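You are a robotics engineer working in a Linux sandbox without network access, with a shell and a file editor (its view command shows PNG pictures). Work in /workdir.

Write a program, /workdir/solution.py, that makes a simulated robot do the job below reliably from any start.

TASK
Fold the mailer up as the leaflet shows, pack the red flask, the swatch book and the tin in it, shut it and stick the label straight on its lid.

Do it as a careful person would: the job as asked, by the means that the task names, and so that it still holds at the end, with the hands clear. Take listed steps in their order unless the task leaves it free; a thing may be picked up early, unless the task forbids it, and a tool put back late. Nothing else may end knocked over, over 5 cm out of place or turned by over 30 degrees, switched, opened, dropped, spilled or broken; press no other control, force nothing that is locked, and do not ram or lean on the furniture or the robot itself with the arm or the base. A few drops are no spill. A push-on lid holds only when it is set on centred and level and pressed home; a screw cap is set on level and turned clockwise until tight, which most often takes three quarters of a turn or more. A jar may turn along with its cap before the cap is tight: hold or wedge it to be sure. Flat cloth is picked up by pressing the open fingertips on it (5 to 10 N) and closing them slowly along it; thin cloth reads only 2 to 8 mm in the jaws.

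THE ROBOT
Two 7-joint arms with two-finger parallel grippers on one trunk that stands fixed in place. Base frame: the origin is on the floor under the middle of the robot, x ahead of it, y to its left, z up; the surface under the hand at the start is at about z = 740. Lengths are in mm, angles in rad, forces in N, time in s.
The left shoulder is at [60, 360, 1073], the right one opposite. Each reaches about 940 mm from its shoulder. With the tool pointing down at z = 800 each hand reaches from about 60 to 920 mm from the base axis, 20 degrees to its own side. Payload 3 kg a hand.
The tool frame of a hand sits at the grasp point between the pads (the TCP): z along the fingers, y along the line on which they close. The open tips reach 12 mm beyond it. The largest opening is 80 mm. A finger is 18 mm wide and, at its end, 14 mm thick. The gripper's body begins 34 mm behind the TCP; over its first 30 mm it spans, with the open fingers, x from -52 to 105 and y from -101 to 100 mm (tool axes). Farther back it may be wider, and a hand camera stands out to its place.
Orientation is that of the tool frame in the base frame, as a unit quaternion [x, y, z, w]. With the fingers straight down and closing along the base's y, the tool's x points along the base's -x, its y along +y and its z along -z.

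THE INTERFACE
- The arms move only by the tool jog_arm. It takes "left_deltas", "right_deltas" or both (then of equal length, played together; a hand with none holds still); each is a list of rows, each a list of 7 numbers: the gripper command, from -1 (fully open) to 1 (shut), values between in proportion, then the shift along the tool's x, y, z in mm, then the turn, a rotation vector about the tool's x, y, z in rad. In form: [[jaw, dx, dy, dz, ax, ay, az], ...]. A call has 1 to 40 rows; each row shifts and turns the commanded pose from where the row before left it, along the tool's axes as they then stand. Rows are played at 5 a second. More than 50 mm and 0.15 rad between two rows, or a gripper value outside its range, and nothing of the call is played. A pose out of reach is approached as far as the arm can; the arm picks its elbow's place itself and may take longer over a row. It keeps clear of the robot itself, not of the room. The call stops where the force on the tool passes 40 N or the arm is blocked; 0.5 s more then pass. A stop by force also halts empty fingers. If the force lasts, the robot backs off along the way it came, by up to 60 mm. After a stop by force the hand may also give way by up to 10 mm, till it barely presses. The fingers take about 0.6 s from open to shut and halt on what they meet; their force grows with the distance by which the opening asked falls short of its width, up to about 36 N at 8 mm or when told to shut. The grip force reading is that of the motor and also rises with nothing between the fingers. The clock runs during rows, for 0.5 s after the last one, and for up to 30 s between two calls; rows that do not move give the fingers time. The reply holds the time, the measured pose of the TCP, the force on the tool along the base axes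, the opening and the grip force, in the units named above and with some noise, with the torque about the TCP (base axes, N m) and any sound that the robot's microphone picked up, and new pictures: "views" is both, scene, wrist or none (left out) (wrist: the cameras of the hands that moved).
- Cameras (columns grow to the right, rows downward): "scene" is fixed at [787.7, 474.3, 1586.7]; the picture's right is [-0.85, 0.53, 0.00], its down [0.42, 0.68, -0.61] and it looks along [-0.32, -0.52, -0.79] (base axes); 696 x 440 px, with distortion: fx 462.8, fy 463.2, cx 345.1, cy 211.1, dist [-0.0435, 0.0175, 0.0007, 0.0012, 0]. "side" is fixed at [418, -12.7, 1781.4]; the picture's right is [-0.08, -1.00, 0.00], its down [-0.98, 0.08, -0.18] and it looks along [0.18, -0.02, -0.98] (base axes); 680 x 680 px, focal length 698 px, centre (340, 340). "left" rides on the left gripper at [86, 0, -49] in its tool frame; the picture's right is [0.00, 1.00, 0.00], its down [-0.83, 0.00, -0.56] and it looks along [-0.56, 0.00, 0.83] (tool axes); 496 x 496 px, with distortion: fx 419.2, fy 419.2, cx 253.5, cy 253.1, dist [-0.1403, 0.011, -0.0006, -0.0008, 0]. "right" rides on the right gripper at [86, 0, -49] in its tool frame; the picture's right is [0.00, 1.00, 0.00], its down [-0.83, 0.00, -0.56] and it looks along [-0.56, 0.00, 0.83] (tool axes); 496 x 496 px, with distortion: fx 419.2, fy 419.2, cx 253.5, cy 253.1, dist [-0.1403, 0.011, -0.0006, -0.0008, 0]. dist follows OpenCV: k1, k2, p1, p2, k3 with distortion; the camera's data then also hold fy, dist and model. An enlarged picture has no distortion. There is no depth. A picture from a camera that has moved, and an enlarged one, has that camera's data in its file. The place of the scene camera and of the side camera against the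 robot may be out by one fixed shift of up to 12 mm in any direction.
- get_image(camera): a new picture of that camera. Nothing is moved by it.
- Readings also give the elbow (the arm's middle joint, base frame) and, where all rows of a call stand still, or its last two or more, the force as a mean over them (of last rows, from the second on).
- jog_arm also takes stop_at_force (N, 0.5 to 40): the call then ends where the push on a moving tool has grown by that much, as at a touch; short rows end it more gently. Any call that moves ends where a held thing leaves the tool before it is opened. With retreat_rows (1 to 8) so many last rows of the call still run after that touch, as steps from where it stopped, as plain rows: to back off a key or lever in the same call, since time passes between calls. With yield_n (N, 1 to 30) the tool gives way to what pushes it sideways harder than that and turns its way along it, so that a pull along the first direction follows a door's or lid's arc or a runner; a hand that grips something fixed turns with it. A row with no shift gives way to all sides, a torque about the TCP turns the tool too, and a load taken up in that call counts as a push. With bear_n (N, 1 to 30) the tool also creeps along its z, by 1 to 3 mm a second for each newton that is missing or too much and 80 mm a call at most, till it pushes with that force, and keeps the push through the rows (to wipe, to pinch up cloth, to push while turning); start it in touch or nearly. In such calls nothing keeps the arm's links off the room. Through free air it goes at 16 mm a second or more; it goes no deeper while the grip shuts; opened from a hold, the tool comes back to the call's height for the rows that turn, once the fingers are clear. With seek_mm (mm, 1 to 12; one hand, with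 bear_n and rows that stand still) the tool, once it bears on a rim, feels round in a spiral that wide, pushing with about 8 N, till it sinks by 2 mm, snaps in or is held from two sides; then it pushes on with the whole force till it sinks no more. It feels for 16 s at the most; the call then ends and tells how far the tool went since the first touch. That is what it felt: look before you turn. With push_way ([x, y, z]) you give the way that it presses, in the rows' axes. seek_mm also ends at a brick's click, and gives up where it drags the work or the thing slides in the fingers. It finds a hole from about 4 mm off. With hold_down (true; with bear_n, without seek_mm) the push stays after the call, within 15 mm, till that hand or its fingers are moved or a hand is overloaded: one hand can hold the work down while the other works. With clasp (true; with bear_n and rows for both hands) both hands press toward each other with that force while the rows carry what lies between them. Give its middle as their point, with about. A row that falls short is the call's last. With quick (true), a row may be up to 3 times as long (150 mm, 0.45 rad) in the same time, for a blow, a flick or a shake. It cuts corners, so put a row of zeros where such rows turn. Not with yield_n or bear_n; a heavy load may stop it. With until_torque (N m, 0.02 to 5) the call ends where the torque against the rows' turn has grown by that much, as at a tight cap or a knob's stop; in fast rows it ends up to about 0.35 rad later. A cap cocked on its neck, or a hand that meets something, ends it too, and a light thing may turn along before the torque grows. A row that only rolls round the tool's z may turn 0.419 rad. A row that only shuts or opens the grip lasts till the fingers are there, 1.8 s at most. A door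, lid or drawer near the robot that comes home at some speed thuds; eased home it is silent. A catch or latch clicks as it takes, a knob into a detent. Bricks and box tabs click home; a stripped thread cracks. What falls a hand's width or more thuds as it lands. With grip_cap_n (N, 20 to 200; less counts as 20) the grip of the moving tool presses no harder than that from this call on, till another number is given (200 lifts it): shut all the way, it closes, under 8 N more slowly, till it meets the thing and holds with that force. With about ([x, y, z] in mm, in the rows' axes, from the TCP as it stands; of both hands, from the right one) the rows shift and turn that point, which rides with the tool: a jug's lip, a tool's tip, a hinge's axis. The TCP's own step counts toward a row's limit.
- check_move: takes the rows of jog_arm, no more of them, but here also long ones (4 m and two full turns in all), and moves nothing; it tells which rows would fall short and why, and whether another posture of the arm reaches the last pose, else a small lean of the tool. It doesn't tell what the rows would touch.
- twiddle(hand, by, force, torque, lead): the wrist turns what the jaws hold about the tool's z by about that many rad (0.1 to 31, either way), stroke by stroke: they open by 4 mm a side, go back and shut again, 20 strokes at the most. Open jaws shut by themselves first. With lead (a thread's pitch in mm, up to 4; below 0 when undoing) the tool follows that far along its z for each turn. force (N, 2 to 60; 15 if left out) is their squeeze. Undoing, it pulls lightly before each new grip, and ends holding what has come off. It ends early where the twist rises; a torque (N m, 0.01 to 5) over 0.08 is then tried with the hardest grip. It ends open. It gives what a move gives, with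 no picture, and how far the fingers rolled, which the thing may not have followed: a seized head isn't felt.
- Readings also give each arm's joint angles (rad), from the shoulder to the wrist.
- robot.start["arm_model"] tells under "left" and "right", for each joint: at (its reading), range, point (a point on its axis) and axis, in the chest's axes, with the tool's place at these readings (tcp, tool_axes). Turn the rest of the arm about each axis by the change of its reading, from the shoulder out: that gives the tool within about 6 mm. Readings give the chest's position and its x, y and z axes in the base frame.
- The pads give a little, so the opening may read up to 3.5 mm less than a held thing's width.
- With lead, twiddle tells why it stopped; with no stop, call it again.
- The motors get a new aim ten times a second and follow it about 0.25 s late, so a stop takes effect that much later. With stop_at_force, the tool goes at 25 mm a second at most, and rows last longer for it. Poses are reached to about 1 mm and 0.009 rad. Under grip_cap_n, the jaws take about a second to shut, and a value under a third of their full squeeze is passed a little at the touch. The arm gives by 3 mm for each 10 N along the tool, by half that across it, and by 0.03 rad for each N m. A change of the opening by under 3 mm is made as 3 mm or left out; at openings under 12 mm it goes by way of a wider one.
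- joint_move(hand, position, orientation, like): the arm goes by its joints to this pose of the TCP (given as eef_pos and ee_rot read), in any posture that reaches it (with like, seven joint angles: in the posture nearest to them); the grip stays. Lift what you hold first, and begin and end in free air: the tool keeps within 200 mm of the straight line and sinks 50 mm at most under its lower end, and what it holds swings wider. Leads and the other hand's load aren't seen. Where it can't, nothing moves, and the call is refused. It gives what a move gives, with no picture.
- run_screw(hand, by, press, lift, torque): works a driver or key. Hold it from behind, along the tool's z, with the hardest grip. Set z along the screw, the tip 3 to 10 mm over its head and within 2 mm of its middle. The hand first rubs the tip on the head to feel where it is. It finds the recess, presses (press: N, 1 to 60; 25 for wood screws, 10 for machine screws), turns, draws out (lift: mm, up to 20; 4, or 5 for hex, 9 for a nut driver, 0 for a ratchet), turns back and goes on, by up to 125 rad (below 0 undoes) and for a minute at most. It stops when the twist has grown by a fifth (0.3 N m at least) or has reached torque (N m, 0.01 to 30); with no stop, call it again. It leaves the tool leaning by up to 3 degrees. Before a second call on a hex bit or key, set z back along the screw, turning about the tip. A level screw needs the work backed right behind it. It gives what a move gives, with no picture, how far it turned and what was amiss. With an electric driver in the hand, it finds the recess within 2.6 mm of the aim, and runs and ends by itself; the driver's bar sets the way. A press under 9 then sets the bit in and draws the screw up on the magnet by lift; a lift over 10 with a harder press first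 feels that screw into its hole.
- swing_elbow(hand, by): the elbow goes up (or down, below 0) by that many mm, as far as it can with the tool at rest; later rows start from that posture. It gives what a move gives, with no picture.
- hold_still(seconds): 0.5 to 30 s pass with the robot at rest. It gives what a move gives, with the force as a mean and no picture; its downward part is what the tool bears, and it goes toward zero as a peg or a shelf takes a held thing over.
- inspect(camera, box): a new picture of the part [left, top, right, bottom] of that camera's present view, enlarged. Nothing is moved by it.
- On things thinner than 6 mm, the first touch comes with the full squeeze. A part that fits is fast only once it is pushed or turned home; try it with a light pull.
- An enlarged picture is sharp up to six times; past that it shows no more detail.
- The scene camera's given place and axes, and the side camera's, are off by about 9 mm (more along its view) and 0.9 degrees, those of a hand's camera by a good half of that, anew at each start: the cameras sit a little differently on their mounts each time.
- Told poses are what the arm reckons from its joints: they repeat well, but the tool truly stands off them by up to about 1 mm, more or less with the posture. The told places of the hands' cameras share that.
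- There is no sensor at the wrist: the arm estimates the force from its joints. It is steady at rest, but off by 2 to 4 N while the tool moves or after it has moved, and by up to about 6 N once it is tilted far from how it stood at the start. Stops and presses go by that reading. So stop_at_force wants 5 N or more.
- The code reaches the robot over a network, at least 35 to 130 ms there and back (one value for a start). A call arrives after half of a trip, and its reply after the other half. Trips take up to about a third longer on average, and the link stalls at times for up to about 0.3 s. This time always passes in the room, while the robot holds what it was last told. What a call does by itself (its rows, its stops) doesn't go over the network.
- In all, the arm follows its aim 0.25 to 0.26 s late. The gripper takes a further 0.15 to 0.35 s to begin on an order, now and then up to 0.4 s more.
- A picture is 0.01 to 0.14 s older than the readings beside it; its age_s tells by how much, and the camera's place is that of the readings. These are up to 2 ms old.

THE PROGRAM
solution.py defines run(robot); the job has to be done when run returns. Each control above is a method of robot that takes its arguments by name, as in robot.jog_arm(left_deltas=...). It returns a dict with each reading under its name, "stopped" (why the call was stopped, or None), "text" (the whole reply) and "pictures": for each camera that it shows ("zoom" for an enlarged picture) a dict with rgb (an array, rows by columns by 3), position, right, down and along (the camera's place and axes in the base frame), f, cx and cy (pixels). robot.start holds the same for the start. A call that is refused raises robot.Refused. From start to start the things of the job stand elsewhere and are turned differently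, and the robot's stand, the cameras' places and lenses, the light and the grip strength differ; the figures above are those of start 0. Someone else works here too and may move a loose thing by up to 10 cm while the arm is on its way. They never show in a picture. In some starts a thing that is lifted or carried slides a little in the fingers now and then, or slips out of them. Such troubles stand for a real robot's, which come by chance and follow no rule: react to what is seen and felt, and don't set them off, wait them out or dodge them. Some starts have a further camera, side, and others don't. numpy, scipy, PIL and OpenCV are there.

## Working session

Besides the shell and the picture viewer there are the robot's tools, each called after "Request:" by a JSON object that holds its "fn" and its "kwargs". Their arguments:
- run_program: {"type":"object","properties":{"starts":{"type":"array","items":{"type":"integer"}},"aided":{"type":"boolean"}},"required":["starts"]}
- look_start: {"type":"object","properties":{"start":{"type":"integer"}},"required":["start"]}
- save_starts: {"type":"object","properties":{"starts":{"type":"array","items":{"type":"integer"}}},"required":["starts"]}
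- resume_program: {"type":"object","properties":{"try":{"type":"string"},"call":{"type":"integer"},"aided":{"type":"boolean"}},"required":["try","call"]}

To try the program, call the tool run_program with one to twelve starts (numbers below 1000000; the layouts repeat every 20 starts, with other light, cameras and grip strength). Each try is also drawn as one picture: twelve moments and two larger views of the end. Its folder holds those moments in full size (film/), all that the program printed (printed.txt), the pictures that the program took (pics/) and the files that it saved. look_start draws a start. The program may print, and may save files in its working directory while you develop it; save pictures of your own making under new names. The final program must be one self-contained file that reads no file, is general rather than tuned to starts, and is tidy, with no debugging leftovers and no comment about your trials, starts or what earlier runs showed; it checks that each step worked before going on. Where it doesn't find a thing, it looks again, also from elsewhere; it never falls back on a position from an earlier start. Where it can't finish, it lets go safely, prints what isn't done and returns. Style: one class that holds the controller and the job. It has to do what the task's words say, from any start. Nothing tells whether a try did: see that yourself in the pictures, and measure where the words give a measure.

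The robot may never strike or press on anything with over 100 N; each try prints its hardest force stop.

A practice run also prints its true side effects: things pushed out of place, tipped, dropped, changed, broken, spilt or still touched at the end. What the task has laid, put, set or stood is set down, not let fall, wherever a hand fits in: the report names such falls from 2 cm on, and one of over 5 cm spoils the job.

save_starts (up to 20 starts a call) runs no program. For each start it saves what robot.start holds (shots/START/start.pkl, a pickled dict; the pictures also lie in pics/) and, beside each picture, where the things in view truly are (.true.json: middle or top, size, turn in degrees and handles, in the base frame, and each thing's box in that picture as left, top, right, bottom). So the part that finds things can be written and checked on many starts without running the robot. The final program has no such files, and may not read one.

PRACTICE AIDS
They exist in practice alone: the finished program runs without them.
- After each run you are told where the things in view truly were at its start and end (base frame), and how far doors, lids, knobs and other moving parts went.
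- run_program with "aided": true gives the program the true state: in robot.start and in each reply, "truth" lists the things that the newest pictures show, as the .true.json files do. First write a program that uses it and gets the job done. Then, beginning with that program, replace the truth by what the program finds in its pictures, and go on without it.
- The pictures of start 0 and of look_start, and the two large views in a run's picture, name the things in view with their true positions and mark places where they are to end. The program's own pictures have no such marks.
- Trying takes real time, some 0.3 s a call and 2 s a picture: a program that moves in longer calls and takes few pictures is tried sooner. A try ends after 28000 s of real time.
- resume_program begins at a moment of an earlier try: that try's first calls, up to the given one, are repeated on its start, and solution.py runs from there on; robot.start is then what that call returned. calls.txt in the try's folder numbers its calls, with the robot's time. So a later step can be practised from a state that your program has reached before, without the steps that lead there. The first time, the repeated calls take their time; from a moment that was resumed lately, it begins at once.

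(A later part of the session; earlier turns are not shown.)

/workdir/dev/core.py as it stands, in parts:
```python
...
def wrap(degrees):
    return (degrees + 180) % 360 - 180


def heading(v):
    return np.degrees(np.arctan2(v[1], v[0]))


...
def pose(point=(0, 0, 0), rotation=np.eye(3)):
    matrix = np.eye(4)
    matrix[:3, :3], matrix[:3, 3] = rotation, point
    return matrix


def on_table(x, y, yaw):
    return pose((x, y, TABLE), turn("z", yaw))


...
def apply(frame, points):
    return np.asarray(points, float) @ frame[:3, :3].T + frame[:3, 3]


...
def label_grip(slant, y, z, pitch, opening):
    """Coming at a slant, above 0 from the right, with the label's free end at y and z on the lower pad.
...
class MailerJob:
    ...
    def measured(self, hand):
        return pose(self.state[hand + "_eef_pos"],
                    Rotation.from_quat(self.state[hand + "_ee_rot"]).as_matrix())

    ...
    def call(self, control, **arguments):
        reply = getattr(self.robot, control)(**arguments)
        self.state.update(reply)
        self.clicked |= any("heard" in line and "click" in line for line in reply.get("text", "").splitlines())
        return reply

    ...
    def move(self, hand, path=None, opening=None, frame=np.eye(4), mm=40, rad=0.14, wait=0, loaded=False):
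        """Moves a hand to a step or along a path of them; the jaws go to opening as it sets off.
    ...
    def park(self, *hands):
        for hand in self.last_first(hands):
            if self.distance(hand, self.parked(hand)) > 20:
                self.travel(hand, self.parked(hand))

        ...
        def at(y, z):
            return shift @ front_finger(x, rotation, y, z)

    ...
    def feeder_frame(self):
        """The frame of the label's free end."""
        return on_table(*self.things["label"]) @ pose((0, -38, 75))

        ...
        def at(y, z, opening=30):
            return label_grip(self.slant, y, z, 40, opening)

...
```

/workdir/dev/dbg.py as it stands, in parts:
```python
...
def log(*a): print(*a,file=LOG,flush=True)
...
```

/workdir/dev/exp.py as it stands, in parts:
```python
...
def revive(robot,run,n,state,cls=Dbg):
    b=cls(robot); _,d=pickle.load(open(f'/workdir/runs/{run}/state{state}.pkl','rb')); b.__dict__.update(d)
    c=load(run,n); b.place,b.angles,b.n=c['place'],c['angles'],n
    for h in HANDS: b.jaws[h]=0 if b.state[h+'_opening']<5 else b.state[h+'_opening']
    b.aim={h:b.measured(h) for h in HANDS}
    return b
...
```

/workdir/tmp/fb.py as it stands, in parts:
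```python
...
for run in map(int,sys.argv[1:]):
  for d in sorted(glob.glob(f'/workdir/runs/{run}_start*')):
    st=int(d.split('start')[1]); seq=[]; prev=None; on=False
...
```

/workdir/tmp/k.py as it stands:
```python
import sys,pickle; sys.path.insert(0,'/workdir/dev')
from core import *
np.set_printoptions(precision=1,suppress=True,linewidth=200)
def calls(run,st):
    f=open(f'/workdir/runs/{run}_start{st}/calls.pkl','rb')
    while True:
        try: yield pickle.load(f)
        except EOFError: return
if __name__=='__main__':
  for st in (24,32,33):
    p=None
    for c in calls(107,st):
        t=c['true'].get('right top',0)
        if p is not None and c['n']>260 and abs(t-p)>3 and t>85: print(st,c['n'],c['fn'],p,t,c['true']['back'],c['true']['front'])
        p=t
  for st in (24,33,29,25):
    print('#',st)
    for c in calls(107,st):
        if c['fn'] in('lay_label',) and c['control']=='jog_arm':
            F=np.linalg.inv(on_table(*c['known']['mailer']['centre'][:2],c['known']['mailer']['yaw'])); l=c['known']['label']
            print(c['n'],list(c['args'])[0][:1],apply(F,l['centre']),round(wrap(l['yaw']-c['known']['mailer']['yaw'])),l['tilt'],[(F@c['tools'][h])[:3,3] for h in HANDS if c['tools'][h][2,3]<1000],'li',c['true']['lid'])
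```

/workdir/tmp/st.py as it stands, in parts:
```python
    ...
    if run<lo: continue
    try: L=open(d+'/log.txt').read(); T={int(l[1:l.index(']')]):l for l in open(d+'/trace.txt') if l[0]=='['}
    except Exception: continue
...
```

```bash
cd /workdir; cat > tmp/lb.py <<'E'
import sys,glob,re; sys.path.insert(0,'/workdir/tmp')
from k import *
def show(run,st):
    F0=None
    for c in calls(run,st):
        K=c['known']
        if c['fn'] in('peel_label','lay_label') and c['control']=='jog_arm':
            l=K['label']; h=list(c['args'])[0][:-7]
            if F0 is None: F0=on_table(*l['centre'][:2],l['yaw'])@pose((0,-38,75))
            F=np.linalg.inv(F0 if c['fn']=='peel_label' else on_table(*K['mailer']['centre'][:2],K['mailer']['yaw']))
            yaw0=heading(np.linalg.inv(F)[:3,0])
            print(c['n'],c['fn'][:4],h[0],len(c['args'][h+'_deltas']),'tool',(F@c['tools'][h])[:3,3],'o',c['opening'][h],'label',apply(F,l['centre']),round(wrap(l['yaw']-yaw0)),l.get('tilt'),'in tool',apply(np.linalg.inv(c['tools']['right']),l['centre']))
if __name__=='__main__':
    for st in sys.argv[2:]: print('#',st); show(sys.argv[1],st)
E
python tmp/lb.py 115 82 80 | awk 'NR<=22 || NR>=58' | head -48; sed -n 160,172p src/45_poses.py; grep -n "def peeling_path" -A16 src/45_poses.py; ls runs/115_start82/pics | tail -32 | head -12
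```

```text
# 82
560 peel r 2 tool [ 92.8 -13.2 129. ] o 30.1 label [ 0. 38.  0.] 0 0 in tool [-54.6 -66.4 143.1]
562 peel r 8 tool [ -0.1 -13.    8.1] o 30.1 label [ 0. 38.  0.] 0 0 in tool [-37.8  26.4  23.3]
563 peel r 5 tool [-0.7 11.3  7.4] o 30.1 label [ 0. 38.  0.] 0 0 in tool [-21.8  11.4  12.7]
564 peel r 11 tool [-0.8 15.5 23.1] o 30.1 label [-0.1 40.   7. ] 0 0 in tool [-25.1   3.3  14.8]
565 peel r 15 tool [-1.4  7.9 14.1] o 1.0 label [-1.2 40.9  8. ] -1 0 in tool [-24.9  16.4  15.4]
566 peel r 4 tool [-1.2  6.5 13.9] o 1.9 label [-1.1 39.9  8. ] -1 0 in tool [-24.9  16.9  15.6]
567 peel r 30 tool [-1.  22.1 47.5] o 1.0 label [-0.8 49.  25. ] 0 40 in tool [-29.8   0.2  18.5]
568 peel r 16 tool [-1.5 27.6 89.2] o 1.0 label [-2.1 53.9 65. ] 0 44 in tool [-29.9  -1.6  19.5]
569 peel r 10 tool [ 93.6 -13.9 129.1] o 1.0 label [ 94.   12.5 105. ] -1 44 in tool [-30.5  -1.5  18.6]
579 lay_ r 3 tool [ 37.  -20.2 165.5] o 1.0 label [ 14.2  -3.3 148. ] 32 43 in tool [-8.5 -2.7 32.2]
580 lay_ r 3 tool [ 36.3 -19.7 116.8] o 1.0 label [ 14.1  -2.3 100. ] 31 43 in tool [-8.8 -1.8 31.6]
581 lay_ r 28 tool [ 36.4 -27.6  79.7] o 0.6 label [19.2 -4.  78. ] 21 34 in tool [-2.2 19.5 21.7]
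583 lay_ l 3 tool [-69.3  19.9 144.3] o 0.0 label [19.2 -4.  78. ] 21 35 in tool [-2.1 19.5 21.8]
584 lay_ l 7 tool [17.2 19.9 78. ] o 0.0 label [19.2 -4.  78. ] 21 35 in tool [-2.1 19.5 21.8]
585 lay_ l 10 tool [16.8 20.7 71.7] o 0.0 label [18.2 -4.1 78. ] 21 38 in tool [-1.5 19.4 22.6]
586 lay_ r 8 tool [ 36.7 -21.9  80.7] o 16.0 label [18.3 -5.  77. ] 22 37 in tool [-0.  12.7 21.8]
587 lay_ r 9 tool [ 36.3 -36.4  79.4] o 16.0 label [ 11.6 -10.4  68. ] 21 19 in tool [-6.2 16.8 33.1]
588 lay_ r 6 tool [ 37.3 -45.3  79.3] o 15.7 label [ 12.7 -12.4  62. ] 21 8 in tool [-13.5  19.9  37.6]
589 lay_ r 4 tool [  38.  -124.2  188.8] o 16.0 label [ 12.7 -13.4  55. ] 21 2 in tool [-130.9   29.4  113.2]
590 lay_ l 3 tool [35.5 26.3 79.2] o 0.0 label [ 12.7 -13.4  55. ] 21 2 in tool [-131.6   28.8  112.6]
591 lay_ l 7 tool [36.7 26.4 71.7] o 0.0 label [ 12.7 -13.4  55. ] 21 2 in tool [-132.    28.7  112.5]
691 lay_ l 7 tool [36.2  1.3 71.1] o 0.0 label [ 12.7 -13.4  55. ] 21 2 in tool [-133.7   28.2  111.2]
692 lay_ l 4 tool [ 36.4 -25.5  79.4] o 0.0 label [ 12.7 -13.4  55. ] 21 2 in tool [-133.5   28.1  111.1]
693 lay_ l 7 tool [ 36.7 -25.2  70. ] o 0.0 label [ 12.7 -13.4  55. ] 21 2 in tool [-133.5   28.1  111.1]
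694 lay_ l 5 tool [-50.8   0.1 203.8] o 0.0 label [ 12.7 -13.4  55. ] 21 2 in tool [-133.6   28.1  111. ]
# 80
524 peel l 1 tool [-40.3 -34.3 146.7] o 30.4 label [ 0. 38.  0.] 0 0 in tool [-191.2  173.8  215.5]
526 peel l 7 tool [ -1.5 -14.8   8.9] o 30.4 label [ 0. 38.  0.] 0 0 in tool [-191.3  173.8  215.5]
527 peel l 5 tool [-1.5 10.3  8.6] o 30.4 label [ 0. 38.  0.] 0 0 in tool [-191.3  173.8  215.5]
528 peel l 11 tool [-1.5 13.7 24. ] o 30.4 label [-0.5 38.8  7. ] 0 0 in tool [-192.2  173.8  208.5]
529 peel l 15 tool [-1.   4.6 16.6] o 0.3 label [ 0.3 39.4  8. ] 0 0 in tool [-192.3  172.7  207.6]
530 peel l 4 tool [-1.1  4.5 16.5] o 0.3 label [-0.5 38.8  8. ] 0 0 in tool [-192.3  173.7  207.6]
531 peel l 30 tool [-1.2 25.8 91.1] o 0.3 label [-0.1 53.3 65. ] 0 44 in tool [-204.2  165.7  150.5]
532 peel l 8 tool [-40.5 -34.8 147.5] o 0.3 label [-40.2  -7.2 122. ] 0 44 in tool [-174.4  231.5   93.3]
542 lay_ l 3 tool [ 21.9 -20.7 166.6] o 0.3 label [ 20.8   7.5 141. ] 1 43 in tool [-71.2 495.9 149.6]
543 lay_ l 3 tool [ 22.8 -20.4 118.6] o 0.3 label [21.7  7.9 92. ] 1 44 in tool [-71.2 494.9 198.5]
544 lay_ l 28 tool [ 21.4 -29.3  78.3] o 0.3 label [20.7  3.  67. ] 0 2 in tool [-66.3 497.  223.5]
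546 lay_ r 3 tool [127.9  21.3 144.2] o 0.0 label [20.7  3.  67. ] 0 2 in tool [-12.5 -17.5 131.6]
547 lay_ r 7 tool [42.5 20.5 77.2] o 0.0 label [20.7  3.  67. ] 0 2 in tool [  2.3 -17.3  24.1]
548 lay_ r 10 tool [42.1 21.  70.9] o 0.0 label [20.7  3.  66. ] 0 2 in tool [  6.6 -17.8  21.1]
549 lay_ l 8 tool [ 22.2 -21.1  82.2] o 15.7 label [21.1  4.3 67. ] 0 2 in tool [  7.5 -16.7  20.6]
550 lay_ l 9 tool [ 22.4 -35.9  80.5] o 15.7 label [21.9 -1.9 62. ] 0 2 in tool [  2.8 -23.1  22.5]
551 lay_ l 6 tool [ 22.6 -45.8  80.4] o 15.7 label [21.4 -3.3 56. ] 0 2 in tool [ -2.1 -24.4  26. ]
552 lay_ l 4 tool [  22.9 -124.1  190.6] o 15.7 label [21.4 -3.3 56. ] 0 2 in tool [ -2.2 -24.5  25.9]
553 lay_ r 4 tool [21.2 26.5 80. ] o 0.0 label [20.5 -3.7 56. ] 0 2 in tool [-14.8 -30.2  19. ]
554 lay_ r 7 tool [21.2 26.7 72.2] o 0.0 label [20.5 -3.7 56. ] 0 2 in tool [ -9.7 -30.4  12.8]
555 lay_ r 4 tool [21.2  0.3 79.9] o 0.0 label [20.5 -3.7 56. ] 0 2 in tool [-14.8  -4.   18.8]


def label_grip(slant, y, z, pitch, opening):
    """Coming at a slant, above 0 from the right, with the label's free end at y and z on the lower pad.

    The frame is the label's, at its free end; the pads slope by pitch.
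    """
    side = np.sign(slant)
    rotation = turn("x", -pitch) @ turn("z", slant) @ np.array([[-side, 0, 0], [0, 0, 1], [0, side, 0]])
    normal, down = vec(0, sin(pitch), cos(pitch)), vec(0, cos(pitch), -sin(pitch))
    point = vec(0, y, z) + normal * opening / 2 + down * (15 - TIP * cos(slant) - 9 * sin(abs(slant)))
    return pose(point, rotation), opening

240:def peeling_path(slant):
241-    grips = [label_grip(slant, y, z, 40, 30) for y, z in ((-30, 90), (-25, -3), (4, 13))]
242-    return [(touching((0, 38, 0), grips[0][0][:3, :3], (-55, -65 * np.sign(slant), 145)), 30), *grips]
243-
244-
245-def label_paths(slant):
246-    return ([label_lay(slant, *key) for key in ((21, 110, 40), (21, 52, 40), (-80, 120, 40), (12.5, 22, 60))],
247-            [label_press(slant, 102, 20, 130), label_press(slant, 16, 20, 58)])
679_left.json
679_left.png
681_left.json
681_left.png
703_left.json
703_left.png
707_left.json
707_left.png
711_left.json
711_left.png
712_scene.json
712_scene.png
```

```bash
cd /workdir; cat > tmp/lc.py <<'E'
import sys,glob,re; sys.path.insert(0,'/workdir/tmp')
from k import *
for c in calls(115,82):
    if 564<=c['n']<=581:
        l=c['known']['label']; print(c['n'],c['fn'],c['control'],c['args'].get('hand',''),c['opening']['right'],c['tools']['right'][:3,3],apply(np.linalg.inv(c['tools']['right']),l['centre']),l['yaw'],l['tilt'])
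for run in (109,113,115):
  for d in sorted(glob.glob(f'/workdir/runs/{run}_start*')):
    st=int(d.split('start')[1]); P=[];L=[]
    for c in calls(run,st):
        if c['control']=='jog_arm' and c['fn'] in('peel_label','lay_label'):
            h=list(c['args'])[0][:-7]
            (P if c['fn']=='peel_label' else L).append((h[0],c['opening'][h],apply(np.linalg.inv(c['tools'][h]),c['known']['label']['centre'])))
    if P and L:
        ev=[re.sub(r'.*\] stopped in (row \d+).*?: (.{14}).*',r'\1 \2',l.strip()) for l in open(d+'/log.txt').read().split('== 13')[1].split('\n') if '!!' in l]
        print(run,st,P[-1][0],[p[1] for p in P[4:]],P[-1][2],L[0][1],L[0][2],ev)
E
python tmp/lc.py
```

```text
564 peel_label jog_arm  30.1 [ 531.6 -427.6  838.1] [-25.1   3.3  14.8] -94.0 0
565 peel_label jog_arm  1.0 [ 524.1 -426.5  829.1] [-24.9  16.4  15.4] -95.0 0
566 peel_label jog_arm  1.9 [ 522.7 -426.6  828.9] [-24.9  16.9  15.6] -95.0 0
567 peel_label jog_arm  1.0 [ 538.2 -427.9  862.5] [-29.8   0.2  18.5] -94.0 40
568 peel_label jog_arm  1.0 [ 543.7 -427.8  904.2] [-29.9  -1.6  19.5] -94.0 44
569 peel_label jog_arm  1.0 [ 495.7 -519.8  944.1] [-30.5  -1.5  18.6] -95.0 44
570 on_feeder get_image  1.0 [ 495.7 -519.8  944.1] [-30.5  -1.5  18.6] -95.0 44
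571 rise jog_arm  1.0 [ 496.  -519.7 1004.6] [-30.   -2.6  18.1] -95.0 44
572 swing joint_move right 1.0 [ 480.3 -499.7 1029.8] [-23.8   0.7  24.7] 0.0 89
573 swing joint_move left 1.0 [ 480.2 -500.  1029.6] [-12.9  -0.1  30.5] 0.0 90
574 outlooks get_image  1.0 [ 480.2 -500.  1029.6] [-11.9  -0.1  30.6] 0.0 90
575 swing joint_move left 1.0 [ 480.3 -499.8 1029.7] [-7.8 -0.3 31.7] 0.0 90
576 outlooks get_image  1.0 [ 480.3 -499.8 1029.7] [-7.8 -0.3 31.7] 0.0 90
577 swing joint_move left 1.0 [ 481.  -500.4 1029.7] [-4.1  0.3 32.7] 0.0 89
578 swing joint_move right 1.0 [ 456.5  -75.5 1004.8] [-5.6 -2.4 32.2] -58.0 43
579 lay_label jog_arm  1.0 [455.9 -75.9 905.5] [-8.5 -2.7 32.2] -61.0 43
580 lay_label jog_arm  1.0 [456.4 -75.2 856.8] [-8.8 -1.8 31.6] -62.0 43
581 lay_label jog_arm  0.6 [448.5 -74.9 819.7] [-2.2 19.5 21.7] -72.0 34
109 41 l [0.4, 0.4, 0.4] [-23.    1.8  31.4] 0.4 [-21.2   1.9  32.3] []
109 42 r [0.5, 0.4, 0.5] [-27.2  -1.7  18.2] 0.5 [-27.8  -0.9  18.8] []
109 43 r [0.5, 0.5, 0.5] [-29.4  -2.3  20.2] 0.5 [-28.7  -1.3  21.4] []
109 47 r [0.3, 0.3, 0.3] [-27.7  -1.8  23.9] 0.3 [-27.4  -1.8  24.1] []
109 50 r [0.5, 0.5, 0.5] [-29.1  -2.2  20.5] 0.5 [-29.1  -2.7  19.7] []
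109 52 r [0.6, 0.3, 0.3] [-31.6  -1.3  14.5] 0.3 [-29.7  -1.8  15.3] []
109 55 r [0.3, 0.3, 0.3] [-31.9  -1.3  13.8] 0.3 [-32.2  -1.1  15.6] []
109 56 l [0.3, 0.3, 0.3] [-28.8   2.6  23.9] 0.3 [-28.6   3.1  24.1] []
109 59 l [0.4, 0.4, 0.4] [-29.    1.4  22.8] 0.4 [-29.    1.   23.9] []
113 60 l [0.3, 0.3, 0.3, 0.3] [-22.4   1.6  31. ] 0.3 [-24.7   1.9  30.6] []
113 64 r [0.3, 0.3, 0.3, 0.3] [-27.7  -2.3  23.4] 0.3 [-27.3  -1.5  23.9] []
113 68 l [0.4, 0.4, 0.4, 0.4] [-21.4   1.7  30.1] 0.4 [-19.3   2.   30.5] []
113 69 l [0.6, 0.3, 0.3, 0.3] [-30.4   1.8  18.3] 0.3 [-29.3   1.5  20.2] []
113 71 l [0.3, 0.3, 0.3, 0.3] [-28.3   0.6  26.9] 0.3 [-27.8   0.4  27.7] []
113 73 l [0.4, 0.4, 0.4, 0.4] [-28.    1.6  22.7] 0.4 [-29.1   1.9  23.3] []
113 74 l [0.4, 0.4, 0.4, 0.4] [-27.3   2.   23.8] 0.4 [-26.3   2.   24.7] []
113 77 l [0.4, 0.4, 0.4, 0.4] [-29.1   1.2  22.9] 0.4 [-29.8   1.8  23.5] []
113 78 l [0.4, 0.4, 0.4, 0.4] [-25.8   1.9  22.5] 0.4 [-25.4   1.8  23.4] []
115 80 l [0.3, 0.3, 0.3, 0.3] [-21.5   1.7  30.8] 0.3 [-22.6   1.5  30.6] []
115 81 l [0.4, 0.4, 0.4, 0.4] [-19.6   2.   29.7] 0.4 [-18.8   2.1  31.4] []
115 82 r [1.0, 1.9, 1.0, 1.0, 1.0] [-30.5  -1.5  18.6] 1.0 [-8.5 -2.7 32.2] ['row 11 the force on t', 'row 15 the held thing']
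115 83 r [0.4, 0.4, 0.4, 0.4] [-28.5  -1.7  17.7] 0.4 [-29.9  -1.4  18.7] []
115 85 l [0.7, 0.7, 0.3, 0.3] [-29.2   0.9  22.3] 0.3 [-28.9   2.1  23.4] []
115 86 l [0.3, 0.3, 0.3, 0.3] [-22.3   2.2  28.2] 0.3 [-21.7   2.   28.8] []
115 87 l [0.4, 0.4, 0.4, 0.4] [-25.8   2.2  22.2] 0.4 [-25.4   1.6  23. ] ['row 5 the force on t']
115 90 r [0.3, 0.3, 0.3, 0.3] [-29.9  -1.9  19.6] 0.3 [-29.5  -2.5  19.8] []
115 92 r [0.4, 0.4, 0.4, 0.4] [-32.7  -1.6  13.9] 0.4 [-32.2  -1.7  13.9] []
115 94 l [0.4, 0.4, 0.4, 0.4] [-27.6   1.7  23.7] 0.4 [-27.9   2.5  24.1] []
```

```bash
cd /workdir; sed -n 563,571p runs/115_start82/calls.txt | cut -c1-300; grep -n "^\[56[4-9]\]" runs/115_start82/trace.txt | cut -c1-130; grep -n "^\[5[89][0-9]\]" runs/115_start87/trace.txt | cut -c1-110; sed -n 1,45p dev/dbg.py
```

```text
563 1151.8 s jog_arm
564 1154.7 s jog_arm
565 1157.4 s jog_arm
566 1158.9 s jog_arm
567 1162.1 s jog_arm
568 1165.9 s jog_arm
569 1168.5 s jog_arm
570 1168.6 s get_image
571 1170.7 s jog_arm
672:[564] t=1155 peel_label:1932 r:[385  74  98] F[-4  2  2] o30 | rbe=90 rwi=96 rt=88 rl=92 rwa=90 ba=91 li=92 tu=88 rfe=90 lbe=9
673:[565] t=1157 peel_label:1935 r:[384  67  89] F[-2  3  3] o1 | rbe=90 rwi=96 rt=88 rl=92 rwa=90 ba=91 li=92 tu=88 rfe=90 lbe=90
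674:[566] t=1159 peel_label:1936 r:[384  65  89] F[-4  6  5] o2 | rbe=90 rwi=96 rt=88 rl=92 rwa=90 ba=91 li=92 tu=88 rfe=90 lbe=90
675:[567] t=1162 peel_label:1937 r:[385  81 122] F[-4  3  2] o1 | rbe=90 rwi=96 rt=88 rl=92 rwa=90 ba=91 li=92 tu=88 rfe=90 lbe=90
676:[568] t=1166 peel_label:1937 r:[384  86 164] F[-4  3  2] o1 | rbe=90 rwi=96 rt=88 rl=92 rwa=90 ba=91 li=92 tu=88 rfe=90 lbe=90
677:[569] t=1168 peel_label:1938 r:[479  44 204] F[-4  3  2] o1 | rbe=90 rwi=96 rt=88 rl=92 rwa=90 ba=91 li=92 tu=88 rfe=90 lbe=90
685:[580] t=1218 swing:859 | rfe=90 ll=88 fr=89 lt=91 lwa=90 lbe=90 lfe=90 rwa=90 lwi=95 ba=91 rbe=90 rt=88 li
687:[581] t=1222 swing:859 | rfe=90 ll=88 fr=89 lt=91 lwa=90 lbe=90 lfe=90 rwa=90 lwi=95 ba=91 rbe=90 rt=88 li
688:[582] t=1223 lay_label:1954 l:[ 22 -20 166] F[-1  1  2] o0 | rfe=90 ll=88 fr=89 lt=91 lwa=90 lbe=90 lfe=90
690:[583] t=1224 lay_label:1955 l:[ 21 -22 117] F[-2  2  2] o0 | rfe=90 ll=88 fr=89 lt=91 lwa=90 lbe=90 lfe=90
691:[584] t=1230 lay_label:1957 l:[ 22 -29  78] F[-1  2  1] o0 | rfe=90 ll=88 fr=89 lt=91 lwa=90 lbe=90 lfe=90
692:[585] t=1233 swing:859 l:[ 22 -29  78] F[-1  2  1] o0 | rfe=90 ll=88 fr=89 lt=91 lwa=90 lbe=90 lfe=90 rwa=
693:[586] t=1235 lay_label:1958 l:[ 22 -29  78] F[0 2 1] o0 r:[130  20 143] F[0 2 0] o0 | rfe=90 ll=88 fr=89 l
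695:[587] t=1237 lay_label:1959 l:[ 22 -29  78] F[0 1 1] o0 r:[43 20 77] F[0 0 1] o0 | rfe=90 ll=88 fr=89 lt=9
696:[588] t=1240 lay_label:1960 l:[ 22 -29  78] F[-1  3  1] o0 r:[43 20 71] F[ 1 -1 10] o0 | rfe=90 ll=88 fr=8
697:[589] t=1241 lay_label:1961 l:[ 22 -26  79] F[-2  2  1] o16 r:[44 20 71] F[ 0 -1  2] o10 | rfe=90 ll=88 fr
698:[590] t=1241  l:[ 22 -26  79] F[-2  2  1] o16 r:[44 20 71] F[ 0 -1  2] o10 | rfe=90 ll=88 fr=89 lt=91 lwa=
699:[591] t=1243 withdraw:925 l:[ 22 -25  80] F[-2  3  4] o30 r:[44 20 71] F[1 0 2] o0 | rfe=90 ll=88 fr=89 lt
700:[592] t=1245 withdraw:927 l:[  0 -36  96] F[-2  2  0] o30 r:[43 20 71] F[1 2 2] o0 | rfe=90 ll=88 fr=89 lt
701:[593] t=1247 withdraw:927 l:[ -1 -36  96] F[-2  2  0] o30 r:[69 20 86] F[0 1 0] o0 | rfe=90 ll=88 fr=89 lt
702:[594] t=1249 rise:851 r:[69 20 86] F[1 1 0] o0 | rfe=90 ll=88 fr=89 lt=91 lwa=90 lbe=90 lfe=90 rwa=90 lwi=
703:[595] t=1253 swing:859 r:[69 20 86] F[0 2 1] o0 | rfe=90 ll=88 fr=89 lt=91 lwa=90 lbe=90 lfe=90 rwa=90 lwi
705:[596] t=1255 rise:851 | rfe=90 ll=88 fr=89 lt=91 lwa=90 lbe=90 lfe=90 rwa=90 lwi=95 ba=91 rbe=90 rt=88 li=
706:[597] t=1258 swing:859 | rfe=90 ll=88 fr=89 lt=91 lwa=90 lbe=90 lfe=90 rwa=90 lwi=95 ba=91 rbe=90 rt=88 li
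708:[598] t=1260 swing:859 | rfe=90 ll=88 fr=89 lt=91 lwa=90 lbe=90 lfe=90 rwa=90 lwi=95 ba=91 rbe=90 rt=88 li
710:[599] t=1260 outlooks:1090 | rfe=90 ll=88 fr=89 lt=91 lwa=90 lbe=90 lfe=90 rwa=90 lwi=95 ba=91 rbe=90 rt=8
import sys,os,time,pickle,traceback; sys.path.insert(0,'/workdir/dev')
from core import *
np.set_printoptions(precision=1,suppress=True,linewidth=220)
LOG=open('log.txt','a')
def log(*a): print(*a,file=LOG,flush=True)
SHORT={'mailer front wall':'front','mailer back wall':'back','mailer lid':'lid','mailer tuck flap':'tuck'}
for h in HANDS:
    for a,b in(('lid wing','wing'),('front ear','front ear'),('back ear','back ear'),('outer wall','wall'),('wall top','top'),('inner wall','lining')): SHORT[f'mailer {h} {a}']=f'{h} {b}'
ab=lambda n:''.join(w[:2] if w in('wing','wall') else w[0] for w in n.split()) if ' ' in n else n[:2]
class Dbg(MailerJob):
    n=0; checks=0; tries=3; verbose=False; first=0; last=99
    def __init__(s,robot):
        super().__init__(robot); s.truth=robot.start.get('truth',[]); s.known={t['name']:t for t in s.truth}; s.kept=[]; s.trace=open('trace.txt','a')
    def call(s,control,**k):
        try: r=super().call(control,**k); s.n+=1
        except s.robot.Refused as e: s.refusal=str(e)[:200]; raise
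        for l in r.get('text','').split('\n'):
            if any(w in l for w in('heard','out of reach')): log(f'  ~[{s.n}]',l[:220])
        if r.get('stopped'): log(f'  !![{s.n}]',r['stopped'][:200])
        if r.get('truth'): s.truth=r['truth']; s.known.update({t['name']:t for t in s.truth})
        f=[x for x in traceback.extract_stack() if x.filename.endswith('core.py') and x.name not in('call','move','move_both','work','grip','dwell','snap','travel','attempt','run','go','g','carry')]
        J={h:s.posture(h) for h in HANDS}
        print(s.line(f'{f[-1].name}:{f[-1].lineno}' if f else '',HANDS),control[:3],'gap',round(s.arm_gap('left',J['left'],J['right'])[0,0]),file=s.trace,flush=True)
        with open('calls.pkl','ab') as o: pickle.dump(dict(n=s.n,control=control,args=k,fn=f[-1].name if f else '',joints={h:J[h][0] for h in J},tools={h:s.measured(h) for h in HANDS},place=s.place.copy(),angles=dict(s.angles),mount=s.mount,tint=s.tint,opening={h:s.state[h+'_opening'] for h in HANDS},true=s.true_angles(),known={n:t for n,t in s.known.items() if n in LOOKS or n=='mailer'},pictures=r.get('pictures')),o)
        return r
    def travel(s,hand,path,opening=None,then=(),frame=np.eye(4)):
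        super().travel(hand,path,opening,then,frame)
        d=apart(s.aim[hand],s.measured(hand)); print('   travel',hand,'strain %.0f'%s.strain,'off %.1f %.3f'%d,s.posture(hand)[0],file=s.trace,flush=True)
        if s.strain>120: log(f'  strain[{s.n}] {hand} {s.strain:.0f}',traceback.extract_stack()[-3].name)
    def plan(s,hand,path,then=(),frame=np.eye(4)):
        r=super().plan(hand,path,then,frame)
        if traceback.extract_stack()[-2].line.startswith('postures, first'): s.strain=r[0]
        return r
    def true_angles(s): return {SHORT[t['name']]:t['now'] for t in s.known.values() if t['name'] in SHORT and 'now' in t}
    def line(s,tag,hands):
        L=s.state; F=on_table(*s.place); m=s.known.get('mailer')
        e=np.r_[(vec(*m['centre'][:2])-s.place[:2])@F[:2,:2],wrap(m['yaw']-s.place[2])] if m else ''
        return ' '.join(map(str,(f"[{s.n}] t={L['t']:.0f} {tag}",*[f"{h[0]}:{(np.linalg.inv(F)@s.measured(h))[:3,3].round().astype(int)} F{(np.array(L[h+'_contact_force'])@F[:3,:3]).round().astype(int)} o{L[h+'_opening']:.0f}" for h in hands if s.measured(h)[2,3]<990],'|',' '.join(f'{ab(k)}={v:.0f}' for k,v in s.true_angles().items() if abs(v)>=2),'err',e)))
    def rep(s,tag,hands=HANDS): log(s.line(tag,hands))
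    def fit(s,views,slack,reaches=(12,8,5,3,3),calibrate=False):
        q=super().fit(views,slack,reaches,calibrate); s.q=q; s.views=views
        return q
    def save(s,name,views):
        ims=[]
        for v in views:
```

```bash
cd /workdir; cat dev/exp.py; cat dev/bundle; sed -n 72,140p dev/dbg.py
```

```text
"helpers for resumed experiments"
from dbg import *
def load(run,n):
    with open(f'/workdir/runs/{run}/calls.pkl','rb') as f:
        while True:
            c=pickle.load(f)
            if c['n']==n: return c
def revive(robot,run,n,state,cls=Dbg):
    b=cls(robot); _,d=pickle.load(open(f'/workdir/runs/{run}/state{state}.pkl','rb')); b.__dict__.update(d)
    c=load(run,n); b.place,b.angles,b.n=c['place'],c['angles'],n
    for h in HANDS: b.jaws[h]=0 if b.state[h+'_opening']<5 else b.state[h+'_opening']
    b.aim={h:b.measured(h) for h in HANDS}
    return b
def pop():
    q=open('/workdir/tmp/queue.txt').read().split(); open('/workdir/tmp/queue.txt','w').write(' '.join(q[1:] or q)); return q[0]
def fine(b,tag,names,hands=('right',)):
    T=b.true_angles(); F=on_table(*b.place)
    print(tag,*[f'{ab(n)}={T.get(n)}' for n in names],*[f"{(np.linalg.inv(F)@b.measured(h))[:3,3].round(1)} F{(np.array(b.state[h+'_contact_force'])@F[:3,:3]).round().astype(int)} o{b.state[h+'_opening']:.1f}" for h in hands],'CLICK'*b.clicked)
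#!/bin/bash
# solution.py = core + logging subclass, in one file
cd /workdir; N=$(wc -l < dev/core.py)
{ cat dev/core.py; sed -e "s#^import sys,os,time,pickle,traceback;.*#import sys,os,time,pickle,traceback#" -e '/^from core import/d' -e "s/x.filename.endswith('core.py')/x.filename==Dbg.call.__code__.co_filename and x.lineno<=$N/" dev/dbg.py; echo "def run(robot): go(robot)"; } > solution.py; python -c "import ast;ast.parse(open('solution.py').read())"
        r=super().swing(hand,goal,postures)
        if not r: log(f'  swing refused[{s.n}]',hand,len(postures),getattr(s,'refusal',''))
        return r
    def is_in_reach(s,*a):
        r=super().is_in_reach(*a); s.n+=1
        if not r: log('  not in reach',a[0])
        return r
    def peelings(s):
        r=super().peelings(); log('  peelings',[(int(c),k) for c,k in r]); return r
    def back_off(s,name): log('  BACKOFF',name); super().back_off(name)
    def latch(s,hand):
        n=s.n; super().latch(hand); log('  latch calls',s.n-n,s.clicked)
    def snap(s,hand):
        v=super().snap(hand)
        if traceback.extract_stack()[-2].name in('on_feeder','has_straight_label','lies_in_box') or s.angles['lid']>80 and s.n>400: cv2.imwrite(f'v{s.n:03d}_snap.jpg',np.clip(v['rgb']*170,0,255).astype('uint8')[::-1,::-1,::-1])
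        return v
    def find_edge(s,*a):
        g=super().find_edge(*a); log('  edge',g[1:3,3]); return g
    def plan_back(s):
        t=time.time(); r=super().plan_back(); log('  back',r,round(time.time()-t)); return r
    def put_aside(s,name,spots):
        a=s.things[name]; super().put_aside(name,spots); log('  aside',name,a,s.things[name])
    def steps(s):
        def wrap_(i,n,f,*a):
            def g():
                if not s.troubled: pickle.dump((s.n,{k:getattr(s,k) for k in KEEP}),open(f'state{i}.pkl','wb'))
                log(f'== {i} {n} (call {s.n}, t={s.state["t"]:.0f}, {time.strftime("%H:%M")})'); f(*a)
            return g
        return [(st[0],wrap_(i,*st)) for i,st in enumerate(super().steps())][s.first:s.last+1]
KEEP=('mount','place','angles','tint','things','edge','room','jaws','last_hand','holder','aim','slant','has_label')
def go(robot,first=0,last=99,state=None,cls=None):
    b=(cls or Dbg)(robot); b.first,b.last=first,last
    if state:
        b.n,d=pickle.load(open(state,'rb')); b.__dict__.update(d)
    try: b.run()
    except Exception: log(traceback.format_exc())
    b.rep('END'); log({n:(t['centre'],t['yaw'],t['tilt']) for n,t in b.known.items() if n in LOOKS})
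```

```bash
cd /workdir; cat > solution.py <<'E'
import sys; sys.path.insert(0,'/workdir/dev')
from exp import *
def run(robot):
    b=revive(robot,'115_start82',565,13); b.slant=50; h='right'
    def p(t): 
        l=b.known['label']; print(t,b.state[h+'_opening'],b.state[h+'_finger_force'],b.state[h+'_contact_force'],apply(np.linalg.inv(b.measured(h)),l['centre']),l['tilt'],l['yaw'])
    p('start'); print(robot.start['text'][:600])
    frame=b.feeder_frame(); at=lambda y,z,o=30: label_grip(50,y,z,40,o)
    b.move(h,at(4,13,0),frame=frame,mm=3,wait=3); p('again')
    b.call('hold_still',seconds=1); p('still')
    b.move(h,wait=4); p('rows')
    b.move(h,at(4,13,9),frame=frame,mm=3,wait=3); p('open')
    b.move(h,[at(4,13,w) for w in (6,3,0)],frame=frame,mm=3,wait=5); p('shut')
    b.move(h,[at(9,28,0),at(20,45,0),at(25,90,0)],frame=frame,mm=3,wait=1); p('peeled')
    b.park(h); p('parked'); b.call('hold_still',seconds=10); p('10 s')
E
```

```text
(no output)
```

Request:
{"fn": "resume_program", "kwargs": {"try": "115_start82", "call": 565, "aided": true}}

```text
start 82: the program ran to its end; ended at 1187 s after 9 calls; force stops 1, the hardest at 40 N; side effects: proof label is still touched; picture: runs/116_start82/film.png
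truly, at the start (base frame, mm): mailer middle [415.0, -63.0, 742.0], turned -100.0 degrees; red flask middle [492.0, 134.0, 752.0], turned 63.0 degrees; mailer inside top [419.0, -63.0, 743.0], turned -100.0 degrees; swatch book middle [478.0, 263.0, 748.0], turned -120.0 degrees; tin middle [306.0, 137.0, 749.0], turned 10.0 degrees; label middle [554.0, -430.0, 815.0], turned -94.0 degrees; mailer right back ear middle [477.0, -190.0, 741.0], turned to 0.0 degrees (shut 90.0, open 0.0); mailer right lid wing middle [563.0, -191.0, 741.0], turned to 0.0 degrees (shut 90.0, open 0.0); mailer right wall top middle [389.0, -213.0, 742.0], turned to -0.0 degrees (shut 90.0, open 0.0); mailer right inner wall middle [384.0, -242.0, 742.0], turned to -0.0 degrees (shut 90.0, open 0.0); mailer right outer wall middle [395.0, -182.0, 742.0], turned to -0.0 degrees (shut 90.0, open 0.0); label feeder middle [599.0, -433.0, 777.0], turned -94.0 degrees; mailer back wall middle [498.0, -77.0, 741.0], turned to 0.0 degrees (shut 90.0, open 0.0); mailer lid middle [579.0, -91.0, 741.0], turned to -0.0 degrees (shut 90.0, open 0.0); mailer tuck flap middle [656.0, -104.0, 741.0], turned to -0.0 degrees (shut 90.0, open 0.0); mailer leaflet middle [791.0, -18.0, 873.0], turned -94.0 degrees
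truly, at the end (base frame, mm): mailer middle [478.0, -40.0, 741.0], turned -93.0 degrees; red flask middle [483.0, 8.0, 752.0], turned 81.0 degrees; mailer inside top [482.0, -40.0, 743.0], turned -93.0 degrees; swatch book middle [477.0, -88.0, 751.0], turned -92.0 degrees; tin middle [467.0, -43.0, 752.0], turned 36.0 degrees; label middle [508.0, -501.0, 1009.0], turned -1.0 degrees; short divider middle [490.0, 600.0, 768.0], turned -90.0 degrees; short divider middle [520.0, 600.0, 768.0], turned -90.0 degrees; case cover middle [363.0, 600.0, 788.0], turned -90.0 degrees; label feeder middle [599.0, -432.0, 777.0], turned -93.0 degrees; short divider middle [550.0, 600.0, 768.0], turned -90.0 degrees; long divider middle [580.0, 600.0, 768.0], turned -90.0 degrees; long divider middle [610.0, 600.0, 768.0], turned -90.0 degrees; mailer right wall top middle [473.0, -130.0, 797.0], turned to 87.6 degrees (shut 90.0, open 0.0)
truly, parts that move: mailer right back ear turns from 90 (shut) to 0 (open) degrees: 0 at the start, -22.4 to 140.2 on the way, 89.5 at the end; mailer right lid wing turns from 90 (shut) to 0 (open) degrees: 0 at the start, 0 to 159.6 on the way, 95.5 at the end; mailer right wall top turns from 90 (shut) to 0 (open) degrees: -0 at the start, -0 to 89.8 on the way, 87.6 at the end; mailer right inner wall turns from 90 (shut) to 0 (open) degrees: -0 at the start, -0 to 120.3 on the way, 91.6 at the end; mailer right outer wall turns from 90 (shut) to 0 (open) degrees: -0 at the start, -0 to 90.5 on the way, 89.5 at the end; mailer back wall turns from 90 (shut) to 0 (open) degrees: 0 at the start, 0 to 144.3 on the way, 90.9 at the end; mailer lid turns from 90 (shut) to 0 (open) degrees: -0 at the start, -34.2 to 91.5 on the way, 91.5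 at the end; mailer tuck flap turns from 90 (shut) to 0 (open) degrees: -0 at the start, -1.3 to 120.2 on the way, 88 at the end
start 1.0 0.0 [3.3, 1.9, 3.0] [-24.9  16.5  15.3] 0 -95.0
t: 1157.4
left_eef_pos: [480.1, 499.9, 1030.4]
left_ee_rot: [-0.001, 1.0, -0.001, 0.001]
left_contact_force: [0.5, 0.0, 2.4]
left_torque: [-0.01, -0.02, -0.03]
left_opening: 60.5
left_finger_force: 0.0
left_joint angles: [-0.206, -0.267, -0.113, 2.473, -0.033, 0.932, -0.293]
left_elbow: [53.9, 368.0, 1399.1]
right_eef_pos: [524.1, -426.5, 829.0]
right_ee_rot: [0.439, 0.687, 0.579, -0.029]
right_contact_force: [3.3, 1.9, 3.0]
right_torque: [-0.47, 0.13, 0.08]
right_opening: 1.0
right_finger_force: 0.0
right_joint angles: [-0.564, 0.466, 0.056, 2.375, 1.464, 1.227, -0.632]
right_elbow: [244.9, -
again 0.3 38.0 [4.3, 3.3, 6.2] [-23.1  16.8  17.2] 2 -96.0
still 0.3 37.8 [4.7, 3.2, 6.0] [-22.9  16.8  17.4] 1 -96.0
rows 0.3 38.0 [2.6, 2.6, 2.8] [-11.6  19.    9.4] 50 -95.0
open 9.0 0.0 [3.2, 3.9, 2.8] [-24.3  14.5  17.9] 11 -97.0
shut 0.3 37.7 [5.4, 1.6, 5.0] [-23.5  16.8  16.9] 1 -95.0
peeled 0.3 38.1 [3.7, 4.1, 1.5] [-28.3  -1.8  21.4] 44 -94.0
parked 0.3 38.3 [2.4, -0.4, 1.2] [-27.2  -0.4  20.8] 90 0.0
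10 s 0.3 37.6 [2.3, -0.5, 1.2] [-27.1  -0.5  20.7] 90 -1.0
```

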